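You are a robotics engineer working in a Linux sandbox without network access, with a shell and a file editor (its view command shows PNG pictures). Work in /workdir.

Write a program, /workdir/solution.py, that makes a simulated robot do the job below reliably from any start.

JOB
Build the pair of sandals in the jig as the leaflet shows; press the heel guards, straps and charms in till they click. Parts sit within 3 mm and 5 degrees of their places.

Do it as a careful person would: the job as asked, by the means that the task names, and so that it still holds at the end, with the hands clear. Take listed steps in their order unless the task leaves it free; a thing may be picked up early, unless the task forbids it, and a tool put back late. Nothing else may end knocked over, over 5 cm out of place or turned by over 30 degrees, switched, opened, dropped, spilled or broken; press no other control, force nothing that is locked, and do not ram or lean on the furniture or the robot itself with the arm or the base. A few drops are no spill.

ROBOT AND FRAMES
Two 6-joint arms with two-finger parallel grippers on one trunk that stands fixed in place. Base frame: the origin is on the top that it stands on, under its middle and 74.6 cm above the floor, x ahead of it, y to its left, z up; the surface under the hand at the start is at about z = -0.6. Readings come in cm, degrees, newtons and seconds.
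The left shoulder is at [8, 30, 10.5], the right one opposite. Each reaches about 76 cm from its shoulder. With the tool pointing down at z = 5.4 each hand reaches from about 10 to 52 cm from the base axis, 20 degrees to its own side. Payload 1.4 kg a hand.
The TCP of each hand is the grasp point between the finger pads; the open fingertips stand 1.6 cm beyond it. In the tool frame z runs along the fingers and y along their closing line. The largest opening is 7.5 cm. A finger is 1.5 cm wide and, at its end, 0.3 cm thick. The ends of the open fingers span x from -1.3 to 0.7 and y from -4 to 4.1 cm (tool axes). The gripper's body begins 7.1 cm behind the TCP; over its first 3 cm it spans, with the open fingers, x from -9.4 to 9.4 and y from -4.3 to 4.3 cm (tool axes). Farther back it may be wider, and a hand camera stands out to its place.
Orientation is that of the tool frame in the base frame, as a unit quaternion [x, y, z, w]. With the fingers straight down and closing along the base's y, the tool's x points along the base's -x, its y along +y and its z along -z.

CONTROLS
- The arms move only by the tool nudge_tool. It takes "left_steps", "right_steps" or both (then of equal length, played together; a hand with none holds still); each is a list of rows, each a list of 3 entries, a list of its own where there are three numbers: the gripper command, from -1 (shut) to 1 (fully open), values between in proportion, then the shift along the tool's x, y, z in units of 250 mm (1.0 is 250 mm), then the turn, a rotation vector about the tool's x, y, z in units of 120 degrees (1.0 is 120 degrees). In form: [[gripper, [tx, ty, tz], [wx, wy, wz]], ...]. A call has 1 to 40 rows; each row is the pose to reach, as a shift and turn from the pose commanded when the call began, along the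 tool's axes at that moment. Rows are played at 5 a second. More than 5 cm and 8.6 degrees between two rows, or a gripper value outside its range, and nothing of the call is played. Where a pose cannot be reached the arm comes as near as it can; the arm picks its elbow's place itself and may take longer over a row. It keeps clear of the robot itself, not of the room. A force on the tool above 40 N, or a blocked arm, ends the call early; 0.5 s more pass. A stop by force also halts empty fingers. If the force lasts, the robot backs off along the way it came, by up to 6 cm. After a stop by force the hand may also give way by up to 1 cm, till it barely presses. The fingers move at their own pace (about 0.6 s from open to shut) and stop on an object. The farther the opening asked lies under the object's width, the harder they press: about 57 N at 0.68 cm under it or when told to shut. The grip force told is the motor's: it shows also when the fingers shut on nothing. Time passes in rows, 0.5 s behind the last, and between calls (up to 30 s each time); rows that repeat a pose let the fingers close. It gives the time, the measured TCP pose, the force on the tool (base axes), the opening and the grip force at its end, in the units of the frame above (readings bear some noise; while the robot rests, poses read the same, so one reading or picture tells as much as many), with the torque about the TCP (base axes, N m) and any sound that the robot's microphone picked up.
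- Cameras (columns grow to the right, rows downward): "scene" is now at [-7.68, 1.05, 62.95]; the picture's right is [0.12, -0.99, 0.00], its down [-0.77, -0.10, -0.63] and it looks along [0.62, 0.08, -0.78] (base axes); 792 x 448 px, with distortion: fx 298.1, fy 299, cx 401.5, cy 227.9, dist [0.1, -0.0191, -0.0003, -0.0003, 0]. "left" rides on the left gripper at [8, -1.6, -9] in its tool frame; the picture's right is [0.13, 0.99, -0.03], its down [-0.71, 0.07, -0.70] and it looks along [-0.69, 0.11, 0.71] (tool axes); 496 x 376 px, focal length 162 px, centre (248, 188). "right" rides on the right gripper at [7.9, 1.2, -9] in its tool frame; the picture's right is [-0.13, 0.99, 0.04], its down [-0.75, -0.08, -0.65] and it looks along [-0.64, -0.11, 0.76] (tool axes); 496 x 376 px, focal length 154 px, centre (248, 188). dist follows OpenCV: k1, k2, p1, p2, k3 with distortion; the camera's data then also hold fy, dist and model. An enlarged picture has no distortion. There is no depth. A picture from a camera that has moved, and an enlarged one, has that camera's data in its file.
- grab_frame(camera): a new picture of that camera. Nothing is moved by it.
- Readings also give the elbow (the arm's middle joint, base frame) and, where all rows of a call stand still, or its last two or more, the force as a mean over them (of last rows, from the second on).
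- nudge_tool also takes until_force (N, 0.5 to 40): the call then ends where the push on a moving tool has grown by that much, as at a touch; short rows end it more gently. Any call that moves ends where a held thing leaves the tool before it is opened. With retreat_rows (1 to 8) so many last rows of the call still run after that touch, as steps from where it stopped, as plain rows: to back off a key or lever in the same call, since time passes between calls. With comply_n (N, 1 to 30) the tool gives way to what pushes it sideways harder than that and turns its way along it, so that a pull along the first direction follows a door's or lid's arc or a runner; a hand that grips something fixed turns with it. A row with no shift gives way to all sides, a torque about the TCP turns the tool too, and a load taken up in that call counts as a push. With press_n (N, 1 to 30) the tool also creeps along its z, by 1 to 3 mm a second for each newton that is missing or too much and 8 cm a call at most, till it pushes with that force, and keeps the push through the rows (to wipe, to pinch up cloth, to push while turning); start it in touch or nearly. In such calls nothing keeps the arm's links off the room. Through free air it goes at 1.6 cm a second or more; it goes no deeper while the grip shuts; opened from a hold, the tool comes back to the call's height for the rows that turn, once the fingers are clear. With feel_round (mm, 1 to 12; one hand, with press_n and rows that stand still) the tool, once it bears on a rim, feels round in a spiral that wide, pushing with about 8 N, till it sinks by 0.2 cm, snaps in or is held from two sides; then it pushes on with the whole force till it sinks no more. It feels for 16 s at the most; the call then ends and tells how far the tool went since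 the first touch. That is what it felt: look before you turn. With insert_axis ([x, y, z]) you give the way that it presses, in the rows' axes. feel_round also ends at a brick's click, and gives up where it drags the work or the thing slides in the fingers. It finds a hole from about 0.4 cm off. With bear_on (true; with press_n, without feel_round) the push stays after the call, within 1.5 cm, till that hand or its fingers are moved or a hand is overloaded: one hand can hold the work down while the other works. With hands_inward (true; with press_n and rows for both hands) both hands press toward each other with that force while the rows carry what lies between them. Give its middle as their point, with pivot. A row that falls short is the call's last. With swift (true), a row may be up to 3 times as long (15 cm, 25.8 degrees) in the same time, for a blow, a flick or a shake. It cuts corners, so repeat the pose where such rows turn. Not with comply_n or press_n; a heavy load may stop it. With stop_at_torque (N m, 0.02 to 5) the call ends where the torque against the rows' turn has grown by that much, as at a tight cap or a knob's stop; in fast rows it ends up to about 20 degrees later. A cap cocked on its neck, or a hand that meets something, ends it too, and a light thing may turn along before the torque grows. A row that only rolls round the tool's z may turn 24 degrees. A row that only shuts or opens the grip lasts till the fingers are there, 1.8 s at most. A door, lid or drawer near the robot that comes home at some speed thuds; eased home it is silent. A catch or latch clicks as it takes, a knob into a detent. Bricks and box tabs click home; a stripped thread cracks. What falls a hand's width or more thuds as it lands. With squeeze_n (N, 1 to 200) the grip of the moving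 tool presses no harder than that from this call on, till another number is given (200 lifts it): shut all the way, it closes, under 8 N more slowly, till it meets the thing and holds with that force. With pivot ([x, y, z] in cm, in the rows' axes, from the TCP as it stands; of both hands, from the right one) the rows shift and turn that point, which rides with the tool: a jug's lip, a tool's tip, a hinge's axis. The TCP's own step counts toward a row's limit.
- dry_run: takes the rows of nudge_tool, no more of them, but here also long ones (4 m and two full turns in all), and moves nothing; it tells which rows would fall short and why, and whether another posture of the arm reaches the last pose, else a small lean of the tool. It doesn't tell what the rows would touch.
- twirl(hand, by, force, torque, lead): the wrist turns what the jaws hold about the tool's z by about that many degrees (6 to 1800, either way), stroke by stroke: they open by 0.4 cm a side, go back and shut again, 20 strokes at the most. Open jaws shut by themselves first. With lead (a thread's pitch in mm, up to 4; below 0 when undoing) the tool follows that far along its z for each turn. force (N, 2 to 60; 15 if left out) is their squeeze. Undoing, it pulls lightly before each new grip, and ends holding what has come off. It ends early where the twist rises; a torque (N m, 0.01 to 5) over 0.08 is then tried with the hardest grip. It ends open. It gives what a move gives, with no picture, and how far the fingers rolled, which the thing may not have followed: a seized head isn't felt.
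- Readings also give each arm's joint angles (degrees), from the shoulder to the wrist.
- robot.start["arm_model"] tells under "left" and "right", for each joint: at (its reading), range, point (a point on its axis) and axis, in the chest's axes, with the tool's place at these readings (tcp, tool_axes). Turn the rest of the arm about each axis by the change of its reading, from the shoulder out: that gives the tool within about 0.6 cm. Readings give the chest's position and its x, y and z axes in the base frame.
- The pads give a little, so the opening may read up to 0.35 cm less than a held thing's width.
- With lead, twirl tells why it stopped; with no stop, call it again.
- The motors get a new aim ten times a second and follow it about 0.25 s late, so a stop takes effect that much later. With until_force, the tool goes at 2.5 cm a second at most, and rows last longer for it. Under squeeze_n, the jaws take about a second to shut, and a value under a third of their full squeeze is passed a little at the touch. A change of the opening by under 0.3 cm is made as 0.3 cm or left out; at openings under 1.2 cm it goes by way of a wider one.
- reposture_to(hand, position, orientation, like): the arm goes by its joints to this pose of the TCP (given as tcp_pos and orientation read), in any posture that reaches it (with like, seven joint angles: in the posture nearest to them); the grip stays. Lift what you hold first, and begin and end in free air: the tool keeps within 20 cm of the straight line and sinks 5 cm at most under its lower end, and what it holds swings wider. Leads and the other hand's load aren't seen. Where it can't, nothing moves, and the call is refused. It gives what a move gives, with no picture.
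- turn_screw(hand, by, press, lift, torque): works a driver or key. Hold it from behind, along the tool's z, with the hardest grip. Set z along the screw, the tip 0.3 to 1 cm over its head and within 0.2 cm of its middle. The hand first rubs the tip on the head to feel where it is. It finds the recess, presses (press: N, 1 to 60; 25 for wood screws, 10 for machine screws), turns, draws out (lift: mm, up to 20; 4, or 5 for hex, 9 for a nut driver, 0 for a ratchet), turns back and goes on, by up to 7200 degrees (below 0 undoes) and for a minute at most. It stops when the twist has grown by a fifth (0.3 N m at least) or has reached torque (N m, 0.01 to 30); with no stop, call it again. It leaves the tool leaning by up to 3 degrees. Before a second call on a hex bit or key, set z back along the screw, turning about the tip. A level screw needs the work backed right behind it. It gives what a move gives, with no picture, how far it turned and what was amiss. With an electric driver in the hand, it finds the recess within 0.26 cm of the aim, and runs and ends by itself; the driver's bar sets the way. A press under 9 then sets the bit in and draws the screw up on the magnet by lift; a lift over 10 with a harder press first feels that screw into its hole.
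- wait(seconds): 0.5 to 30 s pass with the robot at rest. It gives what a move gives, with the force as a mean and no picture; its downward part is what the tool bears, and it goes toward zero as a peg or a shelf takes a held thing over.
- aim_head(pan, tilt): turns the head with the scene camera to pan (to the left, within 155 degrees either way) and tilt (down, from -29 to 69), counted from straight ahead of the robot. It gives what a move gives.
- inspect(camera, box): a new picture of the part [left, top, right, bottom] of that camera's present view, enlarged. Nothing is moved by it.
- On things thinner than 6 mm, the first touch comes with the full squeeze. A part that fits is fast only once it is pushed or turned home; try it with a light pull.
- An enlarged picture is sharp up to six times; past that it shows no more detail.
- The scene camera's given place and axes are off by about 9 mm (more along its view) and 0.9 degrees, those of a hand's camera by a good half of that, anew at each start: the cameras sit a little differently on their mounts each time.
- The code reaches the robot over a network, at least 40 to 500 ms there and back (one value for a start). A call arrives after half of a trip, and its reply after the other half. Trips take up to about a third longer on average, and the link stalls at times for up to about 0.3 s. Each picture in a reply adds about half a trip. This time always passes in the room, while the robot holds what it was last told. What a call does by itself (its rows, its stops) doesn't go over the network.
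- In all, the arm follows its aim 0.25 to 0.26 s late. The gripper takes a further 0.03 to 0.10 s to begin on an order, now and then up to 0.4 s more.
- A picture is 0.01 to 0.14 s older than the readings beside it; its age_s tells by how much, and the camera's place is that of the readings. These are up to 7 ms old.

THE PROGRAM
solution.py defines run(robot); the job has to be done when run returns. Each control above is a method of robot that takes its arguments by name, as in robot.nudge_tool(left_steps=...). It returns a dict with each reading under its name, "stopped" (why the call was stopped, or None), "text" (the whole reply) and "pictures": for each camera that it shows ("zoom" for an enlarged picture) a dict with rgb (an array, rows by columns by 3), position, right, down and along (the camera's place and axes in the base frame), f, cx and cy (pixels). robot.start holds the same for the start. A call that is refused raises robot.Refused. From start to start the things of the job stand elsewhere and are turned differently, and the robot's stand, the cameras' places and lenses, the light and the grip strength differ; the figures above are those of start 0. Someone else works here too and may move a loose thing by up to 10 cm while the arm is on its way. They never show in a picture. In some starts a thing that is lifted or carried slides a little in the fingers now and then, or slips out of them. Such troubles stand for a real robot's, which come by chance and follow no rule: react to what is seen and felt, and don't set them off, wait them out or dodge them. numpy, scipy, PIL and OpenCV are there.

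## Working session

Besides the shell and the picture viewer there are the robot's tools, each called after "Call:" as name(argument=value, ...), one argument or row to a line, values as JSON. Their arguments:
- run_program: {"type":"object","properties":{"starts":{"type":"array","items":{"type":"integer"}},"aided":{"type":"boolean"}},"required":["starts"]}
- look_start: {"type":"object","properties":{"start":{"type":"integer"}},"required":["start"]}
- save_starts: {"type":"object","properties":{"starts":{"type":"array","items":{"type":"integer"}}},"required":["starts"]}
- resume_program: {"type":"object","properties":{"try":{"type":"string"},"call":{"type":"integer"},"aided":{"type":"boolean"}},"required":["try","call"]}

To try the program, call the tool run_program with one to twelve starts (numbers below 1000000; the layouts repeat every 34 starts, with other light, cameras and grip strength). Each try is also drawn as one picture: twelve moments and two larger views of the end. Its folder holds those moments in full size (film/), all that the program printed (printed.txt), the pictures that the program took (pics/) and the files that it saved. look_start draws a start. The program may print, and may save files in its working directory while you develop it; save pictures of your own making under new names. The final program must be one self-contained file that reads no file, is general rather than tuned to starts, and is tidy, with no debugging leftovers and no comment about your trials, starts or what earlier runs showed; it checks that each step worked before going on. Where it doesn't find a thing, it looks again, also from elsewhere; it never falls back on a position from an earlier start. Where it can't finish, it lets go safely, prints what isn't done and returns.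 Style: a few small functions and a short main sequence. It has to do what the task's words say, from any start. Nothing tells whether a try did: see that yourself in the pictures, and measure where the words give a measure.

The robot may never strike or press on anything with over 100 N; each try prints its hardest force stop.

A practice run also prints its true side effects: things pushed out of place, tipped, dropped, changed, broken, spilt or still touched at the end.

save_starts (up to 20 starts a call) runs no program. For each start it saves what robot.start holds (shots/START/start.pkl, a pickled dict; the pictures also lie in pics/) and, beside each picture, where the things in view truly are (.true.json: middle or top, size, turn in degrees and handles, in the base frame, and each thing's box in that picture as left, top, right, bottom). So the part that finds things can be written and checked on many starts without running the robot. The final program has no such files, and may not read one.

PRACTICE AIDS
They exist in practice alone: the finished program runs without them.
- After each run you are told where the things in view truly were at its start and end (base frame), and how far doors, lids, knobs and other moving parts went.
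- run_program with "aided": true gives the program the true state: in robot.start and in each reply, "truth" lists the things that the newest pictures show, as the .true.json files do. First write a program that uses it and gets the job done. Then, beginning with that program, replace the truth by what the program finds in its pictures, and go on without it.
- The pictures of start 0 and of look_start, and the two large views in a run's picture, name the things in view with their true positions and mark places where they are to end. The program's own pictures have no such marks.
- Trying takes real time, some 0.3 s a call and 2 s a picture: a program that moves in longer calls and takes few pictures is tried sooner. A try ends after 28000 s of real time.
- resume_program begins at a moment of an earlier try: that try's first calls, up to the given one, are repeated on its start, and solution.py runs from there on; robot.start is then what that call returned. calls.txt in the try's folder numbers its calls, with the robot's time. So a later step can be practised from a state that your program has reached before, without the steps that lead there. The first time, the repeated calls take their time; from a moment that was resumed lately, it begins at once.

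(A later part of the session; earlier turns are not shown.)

```bash
cd /workdir && ls && wc -l src/*.py && cat L
```

```text
L
__pycache__
build.sh
bundle.py
charmposes.pkl
dev.py
devrun.py
guardposes.pkl
jigfit.pkl
jigfit2.pkl
kin.py
lib.py
models.py
mont.py
o1
o2
old
old_collect.py
outlines.pkl
pics
runs
sandals.py
shots
snaps.py
solution.py
src
start0
sub.py
t1.py
t10.py
t11.py
t12.py
t13.py
t14.py
t15.py
t16.py
t17.py
t18.py
t19.py
t2.py
t20.py
t21.py
t22.py
t23.py
t24.py
t25.py
t26.py
t27.py
t28.py
t29.py
t3.py
t30.py
t31.py
t32.py
t33.py
t34.py
t35.py
t36.py
t4.py
t5.py
t6.py
t7.py
t8.py
t9.py
v
vis.py
  185 src/1_geometry.py
   15 src/1z_dev.py
  173 src/2_parts.py
  209 src/3_vision.py
  244 src/4_arm.py
  210 src/5_survey.py
  151 src/6_moves.py
  231 src/7_bench.py
  157 src/8_grasps.py
  280 src/9_skills.py
 1855 total
#!/bin/sh
# L run [regex to drop] : compact log
grep -v "options\| jig \|settle${2:+\|$2}" /workdir/runs/$1/log.txt | sed 's/  */ /g; s/\[ /[/g; s/ \]/]/g; s/\([ [-]\)0\./\1./g; s/ [0-9]*s / /; s/ charm//g; s/ cushion//g; s/ heel//g; s/recognise .* -> /rec /' | cut -c1-${W:-170}
```

```bash
cd /workdir && cat solution.py && cat devrun.py && ./L 030_start7 | head -60
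```

```text
import sys,pickle
sys.path.insert(0,'/workdir')
import devrun
from sandals import *
def exp(b):
    p=b.parts[8];examine(b,p);room=b.room(p)
    pl=[x for x in resting_places(b,p,room) if abs(tilt(x.T)-90)<5]
    plan=moves(b.arms,p,p.T,pl,room)[0];a=plan.arm;log(a.side,180-tilt(p.T@plan.grasp),plan.width,plan.grasp[:3,3])
    b.go(a,a.joints(lift(3)@p.T@plan.grasp),6.2);p.T,_=refit(b,a,p,(.25,.25,.15,2,2,5))
    a.settle(p.T@plan.grasp,.12)
    for sq in (3,6,10,20,40):
        a.grip(0,sq);a.grip(0,sq);log(sq,a.width,a.reply[a.side+'_gripper_force']);refit(b,a,p,(.25,.25,.15,2,2,5))
    a.grip(6.2);a.rise(4)
    park(a,b.room())
    D=[]
    for a in b.arms:
        park(a,b.room())
        for k in range(400):
            while 1:
                q=RANDOM.uniform((-120,-70,100,-88,-88,-118),(120,60,175,88,88,118))
                T=forward(q)
                if T[2,2]<-.5 and -10.5<T[2,3]<5 and (norm(T[:2,3])<26 or norm(move(a.mounting,T[:3,3])[:2])<22):break
            try:r=b.robot.dry_run(**a.rows(q[None]));D.append((a.side,q,r['text']))
            except b.robot.Refused as e:D.append((a.side,q,str(e)))
    pickle.dump(D,open('dry.pkl','wb'))
def run(robot):devrun.go(robot,('029_start7',473),8,exp)
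"""dev wrapper: counts calls, pickles checkpoints; RESUME=(folder,call) continues from one"""
import pickle,sys,traceback,time
import sandals
from sandals import *
class Counted:
    def __init__(s,robot):s.r=robot;s.start=robot.start;s.Refused=robot.Refused
    def __getattr__(s,n):
        f=getattr(s.r,n)
        def g(**k):
            COUNT[1]+=1
            r=f(**k);COUNT[2]=r.get('time_s',COUNT[2]);return r
        return g
def save(bench):
    R=bench.robot;bench.robot=None;keepers=[(a.robot,a.reply) for a in bench.arms]
    for a in bench.arms:a.robot=None;a.reply={k:v for k,v in a.reply.items() if k!='pictures'}
    pickle.dump(bench,open('ck%04d.pkl'%COUNT[1],'wb'));bench.robot=R
    for a in bench.arms:a.robot=R
def go(robot,resume=None,last=16,then=None):
    robot=Counted(robot);t0=time.time()
    if resume:
        bench=pickle.load(open('/workdir/runs/%s/ck%04d.pkl'%resume,'rb'));bench.robot=robot;COUNT[1]=resume[1]
        for a in bench.arms:a.robot=robot
        rack,parts=make_parts()
        for p,n in zip([bench.rack]+bench.parts,[rack]+parts):p.mesh,p.seat,p.entry,p.rests=n.mesh,n.seat,n.entry,n.rests
        for p in bench.things()[1:]:p.T=p.host.T@nearest_seat(p) if p.placed else bench.at_rest(p,p.T)
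    else:
        bench=Bench(robot);bench.prepare()
    try:
        for part in bench.parts[:last]:
            if part.placed:continue
            save(bench);log('==',part.name,'real %.0f cpu %.0f'%(time.time()-t0,time.process_time()))
            install(bench,part)
        log('ALL DONE')
        if then:then(bench)
    except Trouble as e:log('GAVE UP',e);print('gave up',e)
    except Exception:log('CRASH',traceback.format_exc());print('crash')
    save(bench)
    for a in bench.arms:park(a,bench.room())
    overview(robot,bench.stand) if 0 else None
473 ALL DONE
475 rec orange guard .98 [.01 .03 -.14 3.59 -.33 -.24] tilt 90.32 low -.17
475 right 6.65 4.89 [. .41 1.7]
477 refit orange guard .72 [-.1 -.15 -.12 3.23 -. .28]
480 3 4.38 3.6
481 refit orange guard .43 [-.14 .13 -.38 -3.14 1.95 1.64]
483 6 4.38 3.9
484 refit orange guard .46 [-.22 .16 -.46 -1.65 1.53 1.25]
486 10 4.13 6.7
487 refit orange guard .33 [-.12 .07 -.25 -.81 .98 1.13]
489 20 3.62 18.0
490 refit orange guard .22 [-.12 -. -.1 .36 -1.48 .16]
492 40 3.3 37.0
493 refit orange guard .19 [-.08 .17 -.07 .12 -1. .28]
```

```bash
cd /workdir && cat src/1_geometry.py src/1z_dev.py src/2_parts.py
```

```text
"""Builds the pair of sandals in the jig.

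All poses are 4 x 4 matrices (cm, degrees) in the jig's frame: the origin is on the table under the
jig's middle, x points to the right foot, y to the toes and z up. Parts are found by matching
their outlines in the pictures, and both arms are calibrated by looking at the jig.
"""
import copy
import itertools
from collections import namedtuple

import cv2
import numpy as np
from scipy import fft, ndimage
from scipy.interpolate import CubicSpline
from scipy.optimize import least_squares
from scipy.spatial import ConvexHull
from scipy.spatial.transform import Rotation

cv2.setNumThreads(1)
RANDOM = np.random.default_rng(0)
norm = np.linalg.norm


class Trouble(Exception):
    """A step that did not work out."""


# ------------------------------------------------------------------ poses

def turn(axis, angle):
    """Turn(s) about 'x', 'y' or 'z'."""
    angle = np.radians(angle)
    i, j = {'x': (1, 2), 'y': (2, 0), 'z': (0, 1)}[axis]
    T = np.zeros(np.shape(angle) + (4, 4)) + np.eye(4)
    T[..., i, i] = T[..., j, j] = np.cos(angle)
    T[..., j, i] = np.sin(angle)
    T[..., i, j] = -T[..., j, i]
    return T


def pose(p=(0, 0, 0), R=np.eye(3)):
    T = np.zeros(np.broadcast_shapes(np.shape(p)[:-1], R.shape[:-2]) + (4, 4)) + np.eye(4)
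    T[..., :3, :3], T[..., :3, 3] = R[..., :3, :3], p
    return T


def lift(height):
    return pose((0, 0, height))


def spin(vector):
    return Rotation.from_rotvec(vector, degrees=True).as_matrix()


def angles(T):
    return Rotation.from_matrix(T[..., :3, :3]).as_rotvec(degrees=True)


def inv(T):
    R = np.swapaxes(T[..., :3, :3], -1, -2)
    return pose(-(R @ T[..., :3, 3:])[..., 0], R)


def move(T, points):
    """Points as the pose(s) place them."""
    turned = np.asarray(points, float) @ np.swapaxes(T[..., :3, :3], -1, -2)
    return turned + (T[..., None, :3, 3] if np.ndim(points) > 1 else T[..., :3, 3])


def gap(A, B):
    """Shift and turn, along the world's axes, that lead from A to B."""
    return np.concatenate([B[..., :3, 3] - A[..., :3, 3], angles(B @ inv(A))], -1)


def nudged(T, step):
    return pose(T[:3, 3] + step[:3], spin(step[3:]) @ T[:3, :3])


def unit(v):
    return v / (norm(v, axis=-1, keepdims=True) + 1e-12)


def tilt(T):
    return np.degrees(np.arccos(np.clip(T[..., 2, 2], -1, 1)))


def righted(down):
    """The least turn that makes this direction point down."""
    axis = np.cross(down, (0, 0, -1.)) + (1e-9, 0, 0)
    return pose(R=spin(unit(axis) * np.degrees(np.arccos(np.clip(-down[2], -1, 1)))))


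def heading(T):
    return np.degrees(np.arctan2(T[1, 0] - T[0, 1], T[0, 0] + T[1, 1]))


# ------------------------------------------------------------------ outlines and solids

def arc(radius, first, last, count, centre=(0, 0)):
    a = np.radians(np.linspace(first, last, count))
    return np.c_[np.cos(a), np.sin(a)] * radius + centre


def circle(radius, count=20, centre=(0, 0)):
    return arc(radius, 0, 360, count + 1, centre)[:-1]


def rounded(width, length, radius, count=4):
    corners = np.array([(1, 1), (-1, 1), (-1, -1), (1, -1)]) * (width / 2 - radius, length / 2 - radius)
    return np.vstack([arc(radius, 90 * k, 90 * k + 90, count, c) for k, c in enumerate(corners)])


def smooth(outline, count):
    closed = np.vstack([outline, outline[:1]])
    spline = CubicSpline(np.arange(len(closed)), closed, bc_type='periodic')
    return spline(np.arange(count) * len(outline) / count)


def grow(outline, by):
    along = unit(np.roll(outline, -1, 0) - outline)
    both = along + np.roll(along, 1, 0)
    return outline + both[:, ::-1] * (1, -1) * 2 * by / (both * both).sum(1, keepdims=True)


def mirror(outline):
    return np.asarray(outline)[::-1] * (-1, 1)


def ring(outline, z):
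    return np.c_[outline, np.full(len(outline), float(z))]


def skin(*rings):
    """Triangles that join these rings."""
    a = np.array(rings, float)
    b = np.roll(a, -1, 1)
    tri = np.concatenate([np.stack(c, 2).reshape(-1, 3, 3) for c in ((a[:-1], b[:-1], b[1:]), (a[:-1], b[1:], a[1:]))])
    return tri[norm(np.cross(tri[:, 1] - tri[:, 0], tri[:, 2] - tri[:, 0]), axis=1) > 1e-9]


def loft(*rings):
    """Triangles of the closed solid through these rings."""
    first, last = (np.zeros_like(r) + np.mean(r, 0) for r in (rings[0], rings[-1]))
    tri = skin(first, *rings, last)
    return tri if np.linalg.det(tri).sum() > 0 else tri[:, ::-1]


def prism(outline, bottom, top):
    return loft(ring(outline, bottom), ring(outline, top))


def cavity(outline, bottom, top):
    return skin(ring(grow(outline, .01), top), ring(outline, top), ring(outline, bottom), ring(grow(outline, -.01), bottom))


class Mesh:
    """A shape's triangles, with samples along its edges: place, direction and the two faces' normals."""

    def __init__(self, solids, step, shown=None, floors=(), like=None):
        self.tri, self.step, self.floors = np.concatenate(solids), step, floors
        normals = unit(np.cross(self.tri[:, 1] - self.tri[:, 0], self.tri[:, 2] - self.tri[:, 0]))
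        a, b = self.tri.reshape(-1, 3), np.roll(self.tri, -1, 1).reshape(-1, 3)
        index = {(tuple(p), tuple(q)): i for i, (p, q) in enumerate(zip(a.round(5), b.round(5)))}
        pairs = np.array([(i, index[q, p]) for (p, q), i in index.items() if index.get((q, p), -1) > i])
        pairs = pairs[(normals[pairs[:, 0] // 3] * normals[pairs[:, 1] // 3]).sum(1) < .9999]
        self.pair = pairs = like.pair if like else pairs  # DEV
        start, span = a[pairs[:, 0]], (b - a)[pairs[:, 0]]
        counts = np.maximum(1, np.round(norm(span, axis=1) / step)).astype(int)
        self.count = counts = like.count if like else counts  # DEV
        i = np.repeat(np.arange(len(pairs)), counts)
        self.points = start[i] + span[i] * np.concatenate([(np.arange(n) + .5) / n for n in counts])[:, None]
        self.along, self.face1, self.face2 = unit(span)[i], normals[pairs[i, 0] // 3], normals[pairs[i, 1] // 3]
        self.weight = np.minimum(1, (norm(span, axis=1) / counts)[i] / step) * (shown(self.points) if shown else 1)
        self.sharp = (self.face1 * self.face2).sum(1) < .72
        self.convex = (np.cross(self.face1, self.face2) * self.along).sum(1) > 0
        corners = np.unique(a.round(4), axis=0)
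        self.hull = corners[ConvexHull(corners).vertices]
        self.middle = (corners.min(0) + corners.max(0)) / 2
        self.size = 2 * norm(corners - self.middle, axis=1).max()

    def squashed(self, grasp, share):
        """The shape as it looks when the fingers press it to this share of its width."""
        mesh, axis = copy.copy(self), grasp[:3, 1]
        mesh.points, mesh.tri = (p + (share - 1) * ((p - grasp[:3, 3]) @ axis)[..., None] * axis for p in (self.points, self.tri))
        return mesh
NOTE, LAST, COUNT = [''], [None, None], [0, 0, 0.]  # DEV
def log(*a):  # DEV
    np.set_printoptions(precision=2, suppress=True, linewidth=250)  # DEV
    with open('log.txt', 'a') as f: print('%d %.0fs' % (COUNT[1], COUNT[2]), *[round(float(x), 2) if isinstance(x, (float, np.floating)) else x for x in a], file=f)  # DEV
def snap(view, thing, T, blockers=None):  # DEV
    import pickle, os  # DEV
    os.makedirs('snaps', exist_ok=True); COUNT[0] += 1; v = copy.copy(view); v.blurs = {}; v.rgb = cv2.imencode('.png', view.rgb)[1]  # DEV
    pickle.dump(dict(view=v, name=thing.name, guess=thing.T, T=T, blockers=None if blockers is None else blockers.astype('f'), tool=LAST[1].tool, width=LAST[1].width, truth=LAST[0].get('truth')), open('snaps/%04d.pkl' % COUNT[1], 'wb'))  # DEV
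def snap_plan(bench, view):  # DEV
    import pickle  # DEV
    im = np.ascontiguousarray(np.clip(from_above(view, PLAN, .6)[0] / view.white * 170, 0, 255).astype('uint8')[..., ::-1]); u = Room.chart.lookup(bench.clutter, PLAN.points())  # DEV
    im[u > 0] = im[u > 0] * .6 + np.where(u[u > 0, None] > 8, (0, 60, 100), (100, 0, 100))  # DEV
    for p in bench.things(): cv2.polylines(im, [PLAN.cells(p.outline).round().astype('int32')], 1, (255, 255, 0))  # DEV
    cv2.imwrite('plan%04d.png' % COUNT[1], im[::-1]); v = copy.copy(view); v.blurs = {}; v.rgb = cv2.imencode('.jpg', view.rgb, [1, 97])[1]  # DEV
    pickle.dump(dict(view=v, q=[a.q for a in bench.arms], stand=bench.stand, T={p.name: p.T for p in bench.things()}), open('plan%04d.pkl' % COUNT[1], 'wb'))  # DEV


# ------------------------------------------------------------------ the jig and the parts (right foot)

JIG_TOP, POCKET_FLOOR, SOLE_HEIGHT = .98, .37, 2.09
POCKET = smooth(np.array([
    (-.2, -8.65), (1.45, -8.4), (2.75, -7.12), (3.12, -5.05), (3.35, -2.03), (3.58, .98), (3.6, 4.01), (3.01, 6.46),
    (1.53, 8.13), (-.4, 8.58), (-2.18, 7.96), (-3.24, 6.32), (-3.55, 3.97), (-3.48, 1.01), (-3.26, -1.99),
    (-3.06, -5), (-2.75, -6.99), (-1.76, -8.24)]), 54)
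SOLE, HEEL, ROUND_AT, SQUARE_AT = grow(POCKET, -.11), (0, -5.65), (0, -5.42), (0, 3.18)
RECESS_DEPTH, WELL_DEPTH = .5, 1.29
TOE = np.array([(2.53, 6.1), (2.13, 6.81), (1.53, 7.43), (.815, 7.84), (-.1, 8.02), (-1.05, 7.9), (-1.88, 7.48), (-2.53, 6.63)])
STRAP_SLOT = np.array([(2.53, 1.33), (2.93, 1.33), (2.93, 5.43), (2.53, 5.43)])
GUARD_SLOT = np.vstack([arc(2.52, 186.7, 353.3, 11, HEEL), arc(2.15, 352.2, 187.8, 11, HEEL)])
FLANK = np.vstack([GUARD_SLOT[11], (2.53, -1.45), STRAP_SLOT])
RECESS = np.vstack([FLANK, TOE, mirror(FLANK), GUARD_SLOT[:11]])
BED = grow(np.vstack([FLANK[1], TOE, FLANK[1] * (-1, 1), GUARD_SLOT[:10:-1]]), -.075)
LETTERS = {'left': [(-.36, -6.15), (.4, -6.15), (.4, -5.86), (0, -5.86), (0, -4.22), (-.36, -4.22)],
           'right': [(-.45, -6.15), (-.1, -6.15), (-.1, -5.3), (.1, -5.3), (.1, -6.15), (.47, -6.15), (.47, -4.4), (.3, -4.22), (-.45, -4.22)]}
PLATE = rounded(21, 21, .5)
POCKETS = POCKET + (5, 0), mirror(POCKET + (5, 0))
JIG = Mesh([prism(PLATE, POCKET_FLOOR, JIG_TOP), prism(PLATE, 0, POCKET_FLOOR - .001),
            *(cavity(o, POCKET_FLOOR, JIG_TOP) for o in POCKETS)], .5, lambda p: abs(p[:, 2] - POCKET_FLOOR + .001) > 1e-4)
BED_HEIGHT, CUSHION_HEIGHT, GUARD_HEIGHT, STRAP_HEIGHT, RACK_HEIGHT, HEAD, PEG = .85, .7, 3.54, 4.56, 1.29, .785, .6
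ROUND, SQUARE = circle(1.484, 24), rounded(3.37, 2.97, .78)
RACK_HOLES = [(3.6 * k - 9, 0) for k in range(6)]


def sole_mesh(flip):
    def shown(points):
        on_floor = [cv2.pointPolygonTest(flip(BED).astype('f'), point[:2], True) > -.2 for point in points]
        return (abs(points[:, 2] + WELL_DEPTH + .001) > 1e-4) & (on_floor | (abs(points[:, 2] + RECESS_DEPTH) > 1e-4))
    wells = [cavity(o, -WELL_DEPTH, -RECESS_DEPTH) for o in (circle(1.555, 20, ROUND_AT), rounded(3.49, 3.12, .86) + SQUARE_AT)]
    slots = [cavity(grow(o, -.002), -WELL_DEPTH - .001, -RECESS_DEPTH) for o in (STRAP_SLOT, mirror(STRAP_SLOT), GUARD_SLOT)]
    layers = [prism(flip(SOLE), -WELL_DEPTH, 0), prism(flip(SOLE), -SOLE_HEIGHT, -WELL_DEPTH - .001)]
    return Mesh([*layers, cavity(flip(RECESS), -RECESS_DEPTH, 0), *wells, *slots], .25, shown, [ring(flip(RECESS), -RECESS_DEPTH)])


def footbed_mesh(flip, letter):
    return Mesh([prism(flip(BED), 0, BED_HEIGHT), cavity(np.array(letter), BED_HEIGHT - .005, BED_HEIGHT)], .25)


def guard_mesh():
    section = np.array([(2.215, GUARD_HEIGHT), (2.485, GUARD_HEIGHT), (2.485, 0), (2.215, 0)])
    return Mesh([loft(*[np.c_[np.outer(section[:, 0], way), section[:, 1]] for way in arc(1, 190.2, 349.8, 13)])], .15)


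def strap_mesh():
    ways = np.vstack([(1, 0), arc(1, 0, 90, 7)])
    half = np.vstack([(2.92, 1.24), ways[1:] * (2, 1.96) + (.92, STRAP_HEIGHT - 1.96)])
    outer = np.vstack([half, mirror(half)])
    inner = outer - .36 * np.vstack([ways, mirror(ways)])
    band = loft(*[np.array([(o[0], -2.8, o[1]), (o[0], 2.8, o[1]), (i[0], 2.8, i[1]), (i[0], -2.8, i[1])]) for o, i in zip(outer, inner)])
    tabs = [prism(rounded(.33, 3.98, .01, 2) + (x, .4), 0, 1.241) for x in (-2.735, 2.735)]
    holes = [cavity(circle(.265, 12, (0, y)), STRAP_HEIGHT - .005, STRAP_HEIGHT) for y in (-1.9, 0, 1.9)]
    return Mesh([band, *tabs, *holes], .2, lambda p: abs(p[:, 2] - 1.241) > 1e-4)


def rack_mesh():
    holes = [cavity(circle(.255, 12, at), RACK_HEIGHT - .005, RACK_HEIGHT) for at in RACK_HOLES]
    return Mesh([prism(rounded(21.94, 2.8, .03, 2), 0, RACK_HEIGHT), *holes], .2)


def charm_mesh(outline):
    peg = loft(ring(circle(.138, 12), -PEG), ring(circle(.24, 12), .19 - PEG), ring(circle(.24, 12), .001))
    return Mesh([prism(outline, 0, HEAD), peg], .08, lambda p: abs(p[:, 2] - .001) > 1e-4)


def both_halves(half):
    """A closed outline from its right half, which runs from the heel end to the toe end."""
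    return np.vstack([half, mirror(half[1:-1])])


def five_times(half):
    """A five-fold outline from half a sector, which runs from a notch to the point at the toe end."""
    sector = np.vstack([half, mirror(half[1:-1])])
    return np.vstack([sector @ turn('z', 72 * k)[:2, :2].T for k in range(5)])


CHARMS = {
    'cloud': both_halves(np.array([(0, -.48), (.606, -.476), (.79, -.386), (.874, -.19), (.876, -.02), (.68, .19), (.475, .22),
                                   (.424, .443), (.216, .601), (0, .643)])),
    'ball': circle(.777, 24),
    'star': five_times(np.array([(.305, .42), (.076, .832), (0, .867)])),
    'diamond': rounded(1.338, 1.338, .19, 3) @ turn('z', 45)[:2, :2],
    'heart': both_halves(np.array([(0, -.764), (.085, -.682), (.733, .021), (.809, .253), (.736, .518), (.514, .692), (.223, .695), (0, .525)])),
    'flower': five_times(np.array([(.317, .437), (.287, .62), (.166, .749), (0, .799)]))}


def stable_rests(mesh, symmetry):
    """Directions, in a shape's own frame, that may point down while it lies at rest."""
    planes = ConvexHull(mesh.hull).equations
    normals, depths = planes[:, :3], -planes @ (*mesh.middle, 1)
    feet = mesh.middle + normals * depths[:, None]
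    stable = ((feet @ normals.T + planes[:, 3]).max(1) < .02) & (depths < 1.8 * depths.min() + .1)
    rests = []
    for normal in normals[stable][np.argsort(depths[stable])]:
        if all((symmetry[:, :3, :3] @ normal @ rest).max() < .9 for rest in rests):
            rests.append(normal)
    return rests


def orientations(rests, symmetry, step):
    """Turns that lay a shape on each of these rests at all headings, leaving out look-alikes."""
    turns = []
    for rest in rests:
        alike = (symmetry[:, :3, :3] @ rest @ rest > .999).sum()
        turns += list(turn('z', np.arange(0, 360 / alike, step)) @ righted(rest))
    return np.array(turns)


def folds(count):
    return turn('z', np.arange(count) * 360 / count)


class Part:
    """A thing on the table. Its place is `seat` in the frame of its `host`, which it enters by `entry` cm."""

    def __init__(self, name, kind, mesh, colour, symmetry=folds(1), host=None, seat=None, entry=0., outlines=None):
        self.name, self.kind, self.mesh, self.colour, self.symmetry = name, kind, mesh, colour, symmetry
        self.host, self.seat, self.entry, self.outlines = host, seat, entry, outlines
        self.rests = stable_rests(mesh, symmetry) if kind in ('guard', 'strap', 'charm') else [np.array([0, 0, -1.])]
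        self.T, self.placed, self.clicked, self.seen_closely, self.wrong_places = None, False, False, False, []

    @property
    def middle(self):
        return move(self.T, self.mesh.middle)

    @property
    def seats(self):
        """Its place as it may be turned there, all looking alike."""
        return self.host.T @ self.seat @ self.symmetry

    @property
    def outline(self):
        """The ground that it covers."""
        return cv2.convexHull(move(self.T, self.mesh.hull)[:, :2].astype('f'))[:, 0]

    def distance_to(self, points):
        """From the ground that it covers to the nearest of the points; below 0 for one inside."""
        outline = self.outline
        return -max(cv2.pointPolygonTest(outline, (float(p[0]), float(p[1])), True) for p in points)

    def poses_at(self, point, step):
        """All the ways it may lie with its middle at the point."""
        return pose(point) @ orientations(self.rests, self.symmetry, step) @ pose(-self.mesh.middle)


def make_parts():
    """The rack, and the parts in the order of the leaflet."""
    jig = Part('jig', 'jig', JIG, 'dark')
    jig.T, jig.placed = np.eye(4), True
    feet = [('left', mirror, -5, 'orange', [('cloud', 'white', 1), ('ball', 'blue', 24), ('star', 'yellow', 5)]),
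            ('right', np.array, 5, 'teal', [('diamond', 'green', 4), ('heart', 'red', 1), ('flower', 'purple', 5)])]
    either_end = np.array([np.eye(4), lift(GUARD_HEIGHT) @ turn('y', 180)])
    either_face = np.array([np.eye(4), lift(CUSHION_HEIGHT) @ turn('y', 180)])
    parts = []
    for foot, flip, x, colour, charms in feet:
        sole = Part(foot + ' sole', 'sole', sole_mesh(flip), 'white', folds(1), jig, pose((x, 0, POCKET_FLOOR + SOLE_HEIGHT)), .6,
                    [flip(SOLE), flip(RECESS)])
        strap = Part(colour + ' strap', 'strap', strap_mesh(), colour, folds(1), sole, pose((0, 2.98, -1.24)), 1.24)
        parts += [sole, strap,
                  Part(colour + ' heel guard', 'guard', guard_mesh(), colour, either_end, sole, pose((0, -5.63, -WELL_DEPTH)), WELL_DEPTH),
                  Part(foot + ' footbed', 'footbed', footbed_mesh(flip, LETTERS[foot]), 'cream', folds(1), sole, lift(-RECESS_DEPTH),
                       RECESS_DEPTH, [flip(BED)])]
        for name, outline, shade, count, at in ('round', ROUND, 'blue', 24, ROUND_AT), ('square', SQUARE, 'pink', 2, SQUARE_AT):
            parts.append(Part('%s %s cushion' % (foot, name), 'cushion', Mesh([prism(outline, 0, CUSHION_HEIGHT)], .12), shade,
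                              (folds(count)[:, None] @ either_face).reshape(-1, 4, 4), sole, pose((*at, .05 - WELL_DEPTH)), .75))
        for y, (name, shade, count) in zip((-1.9, 0, 1.9), charms):
            parts.append(Part('%s %s charm' % (shade, name), 'charm', charm_mesh(CHARMS[name]), shade, folds(count), strap,
                              pose((0, y, STRAP_HEIGHT)), PEG))
    parts.sort(key=lambda part: ('sole', 'cushion', 'footbed', 'guard', 'strap', 'charm').index(part.kind))
    return Part('rack', 'rack', rack_mesh(), 'dark', folds(2)), parts
```

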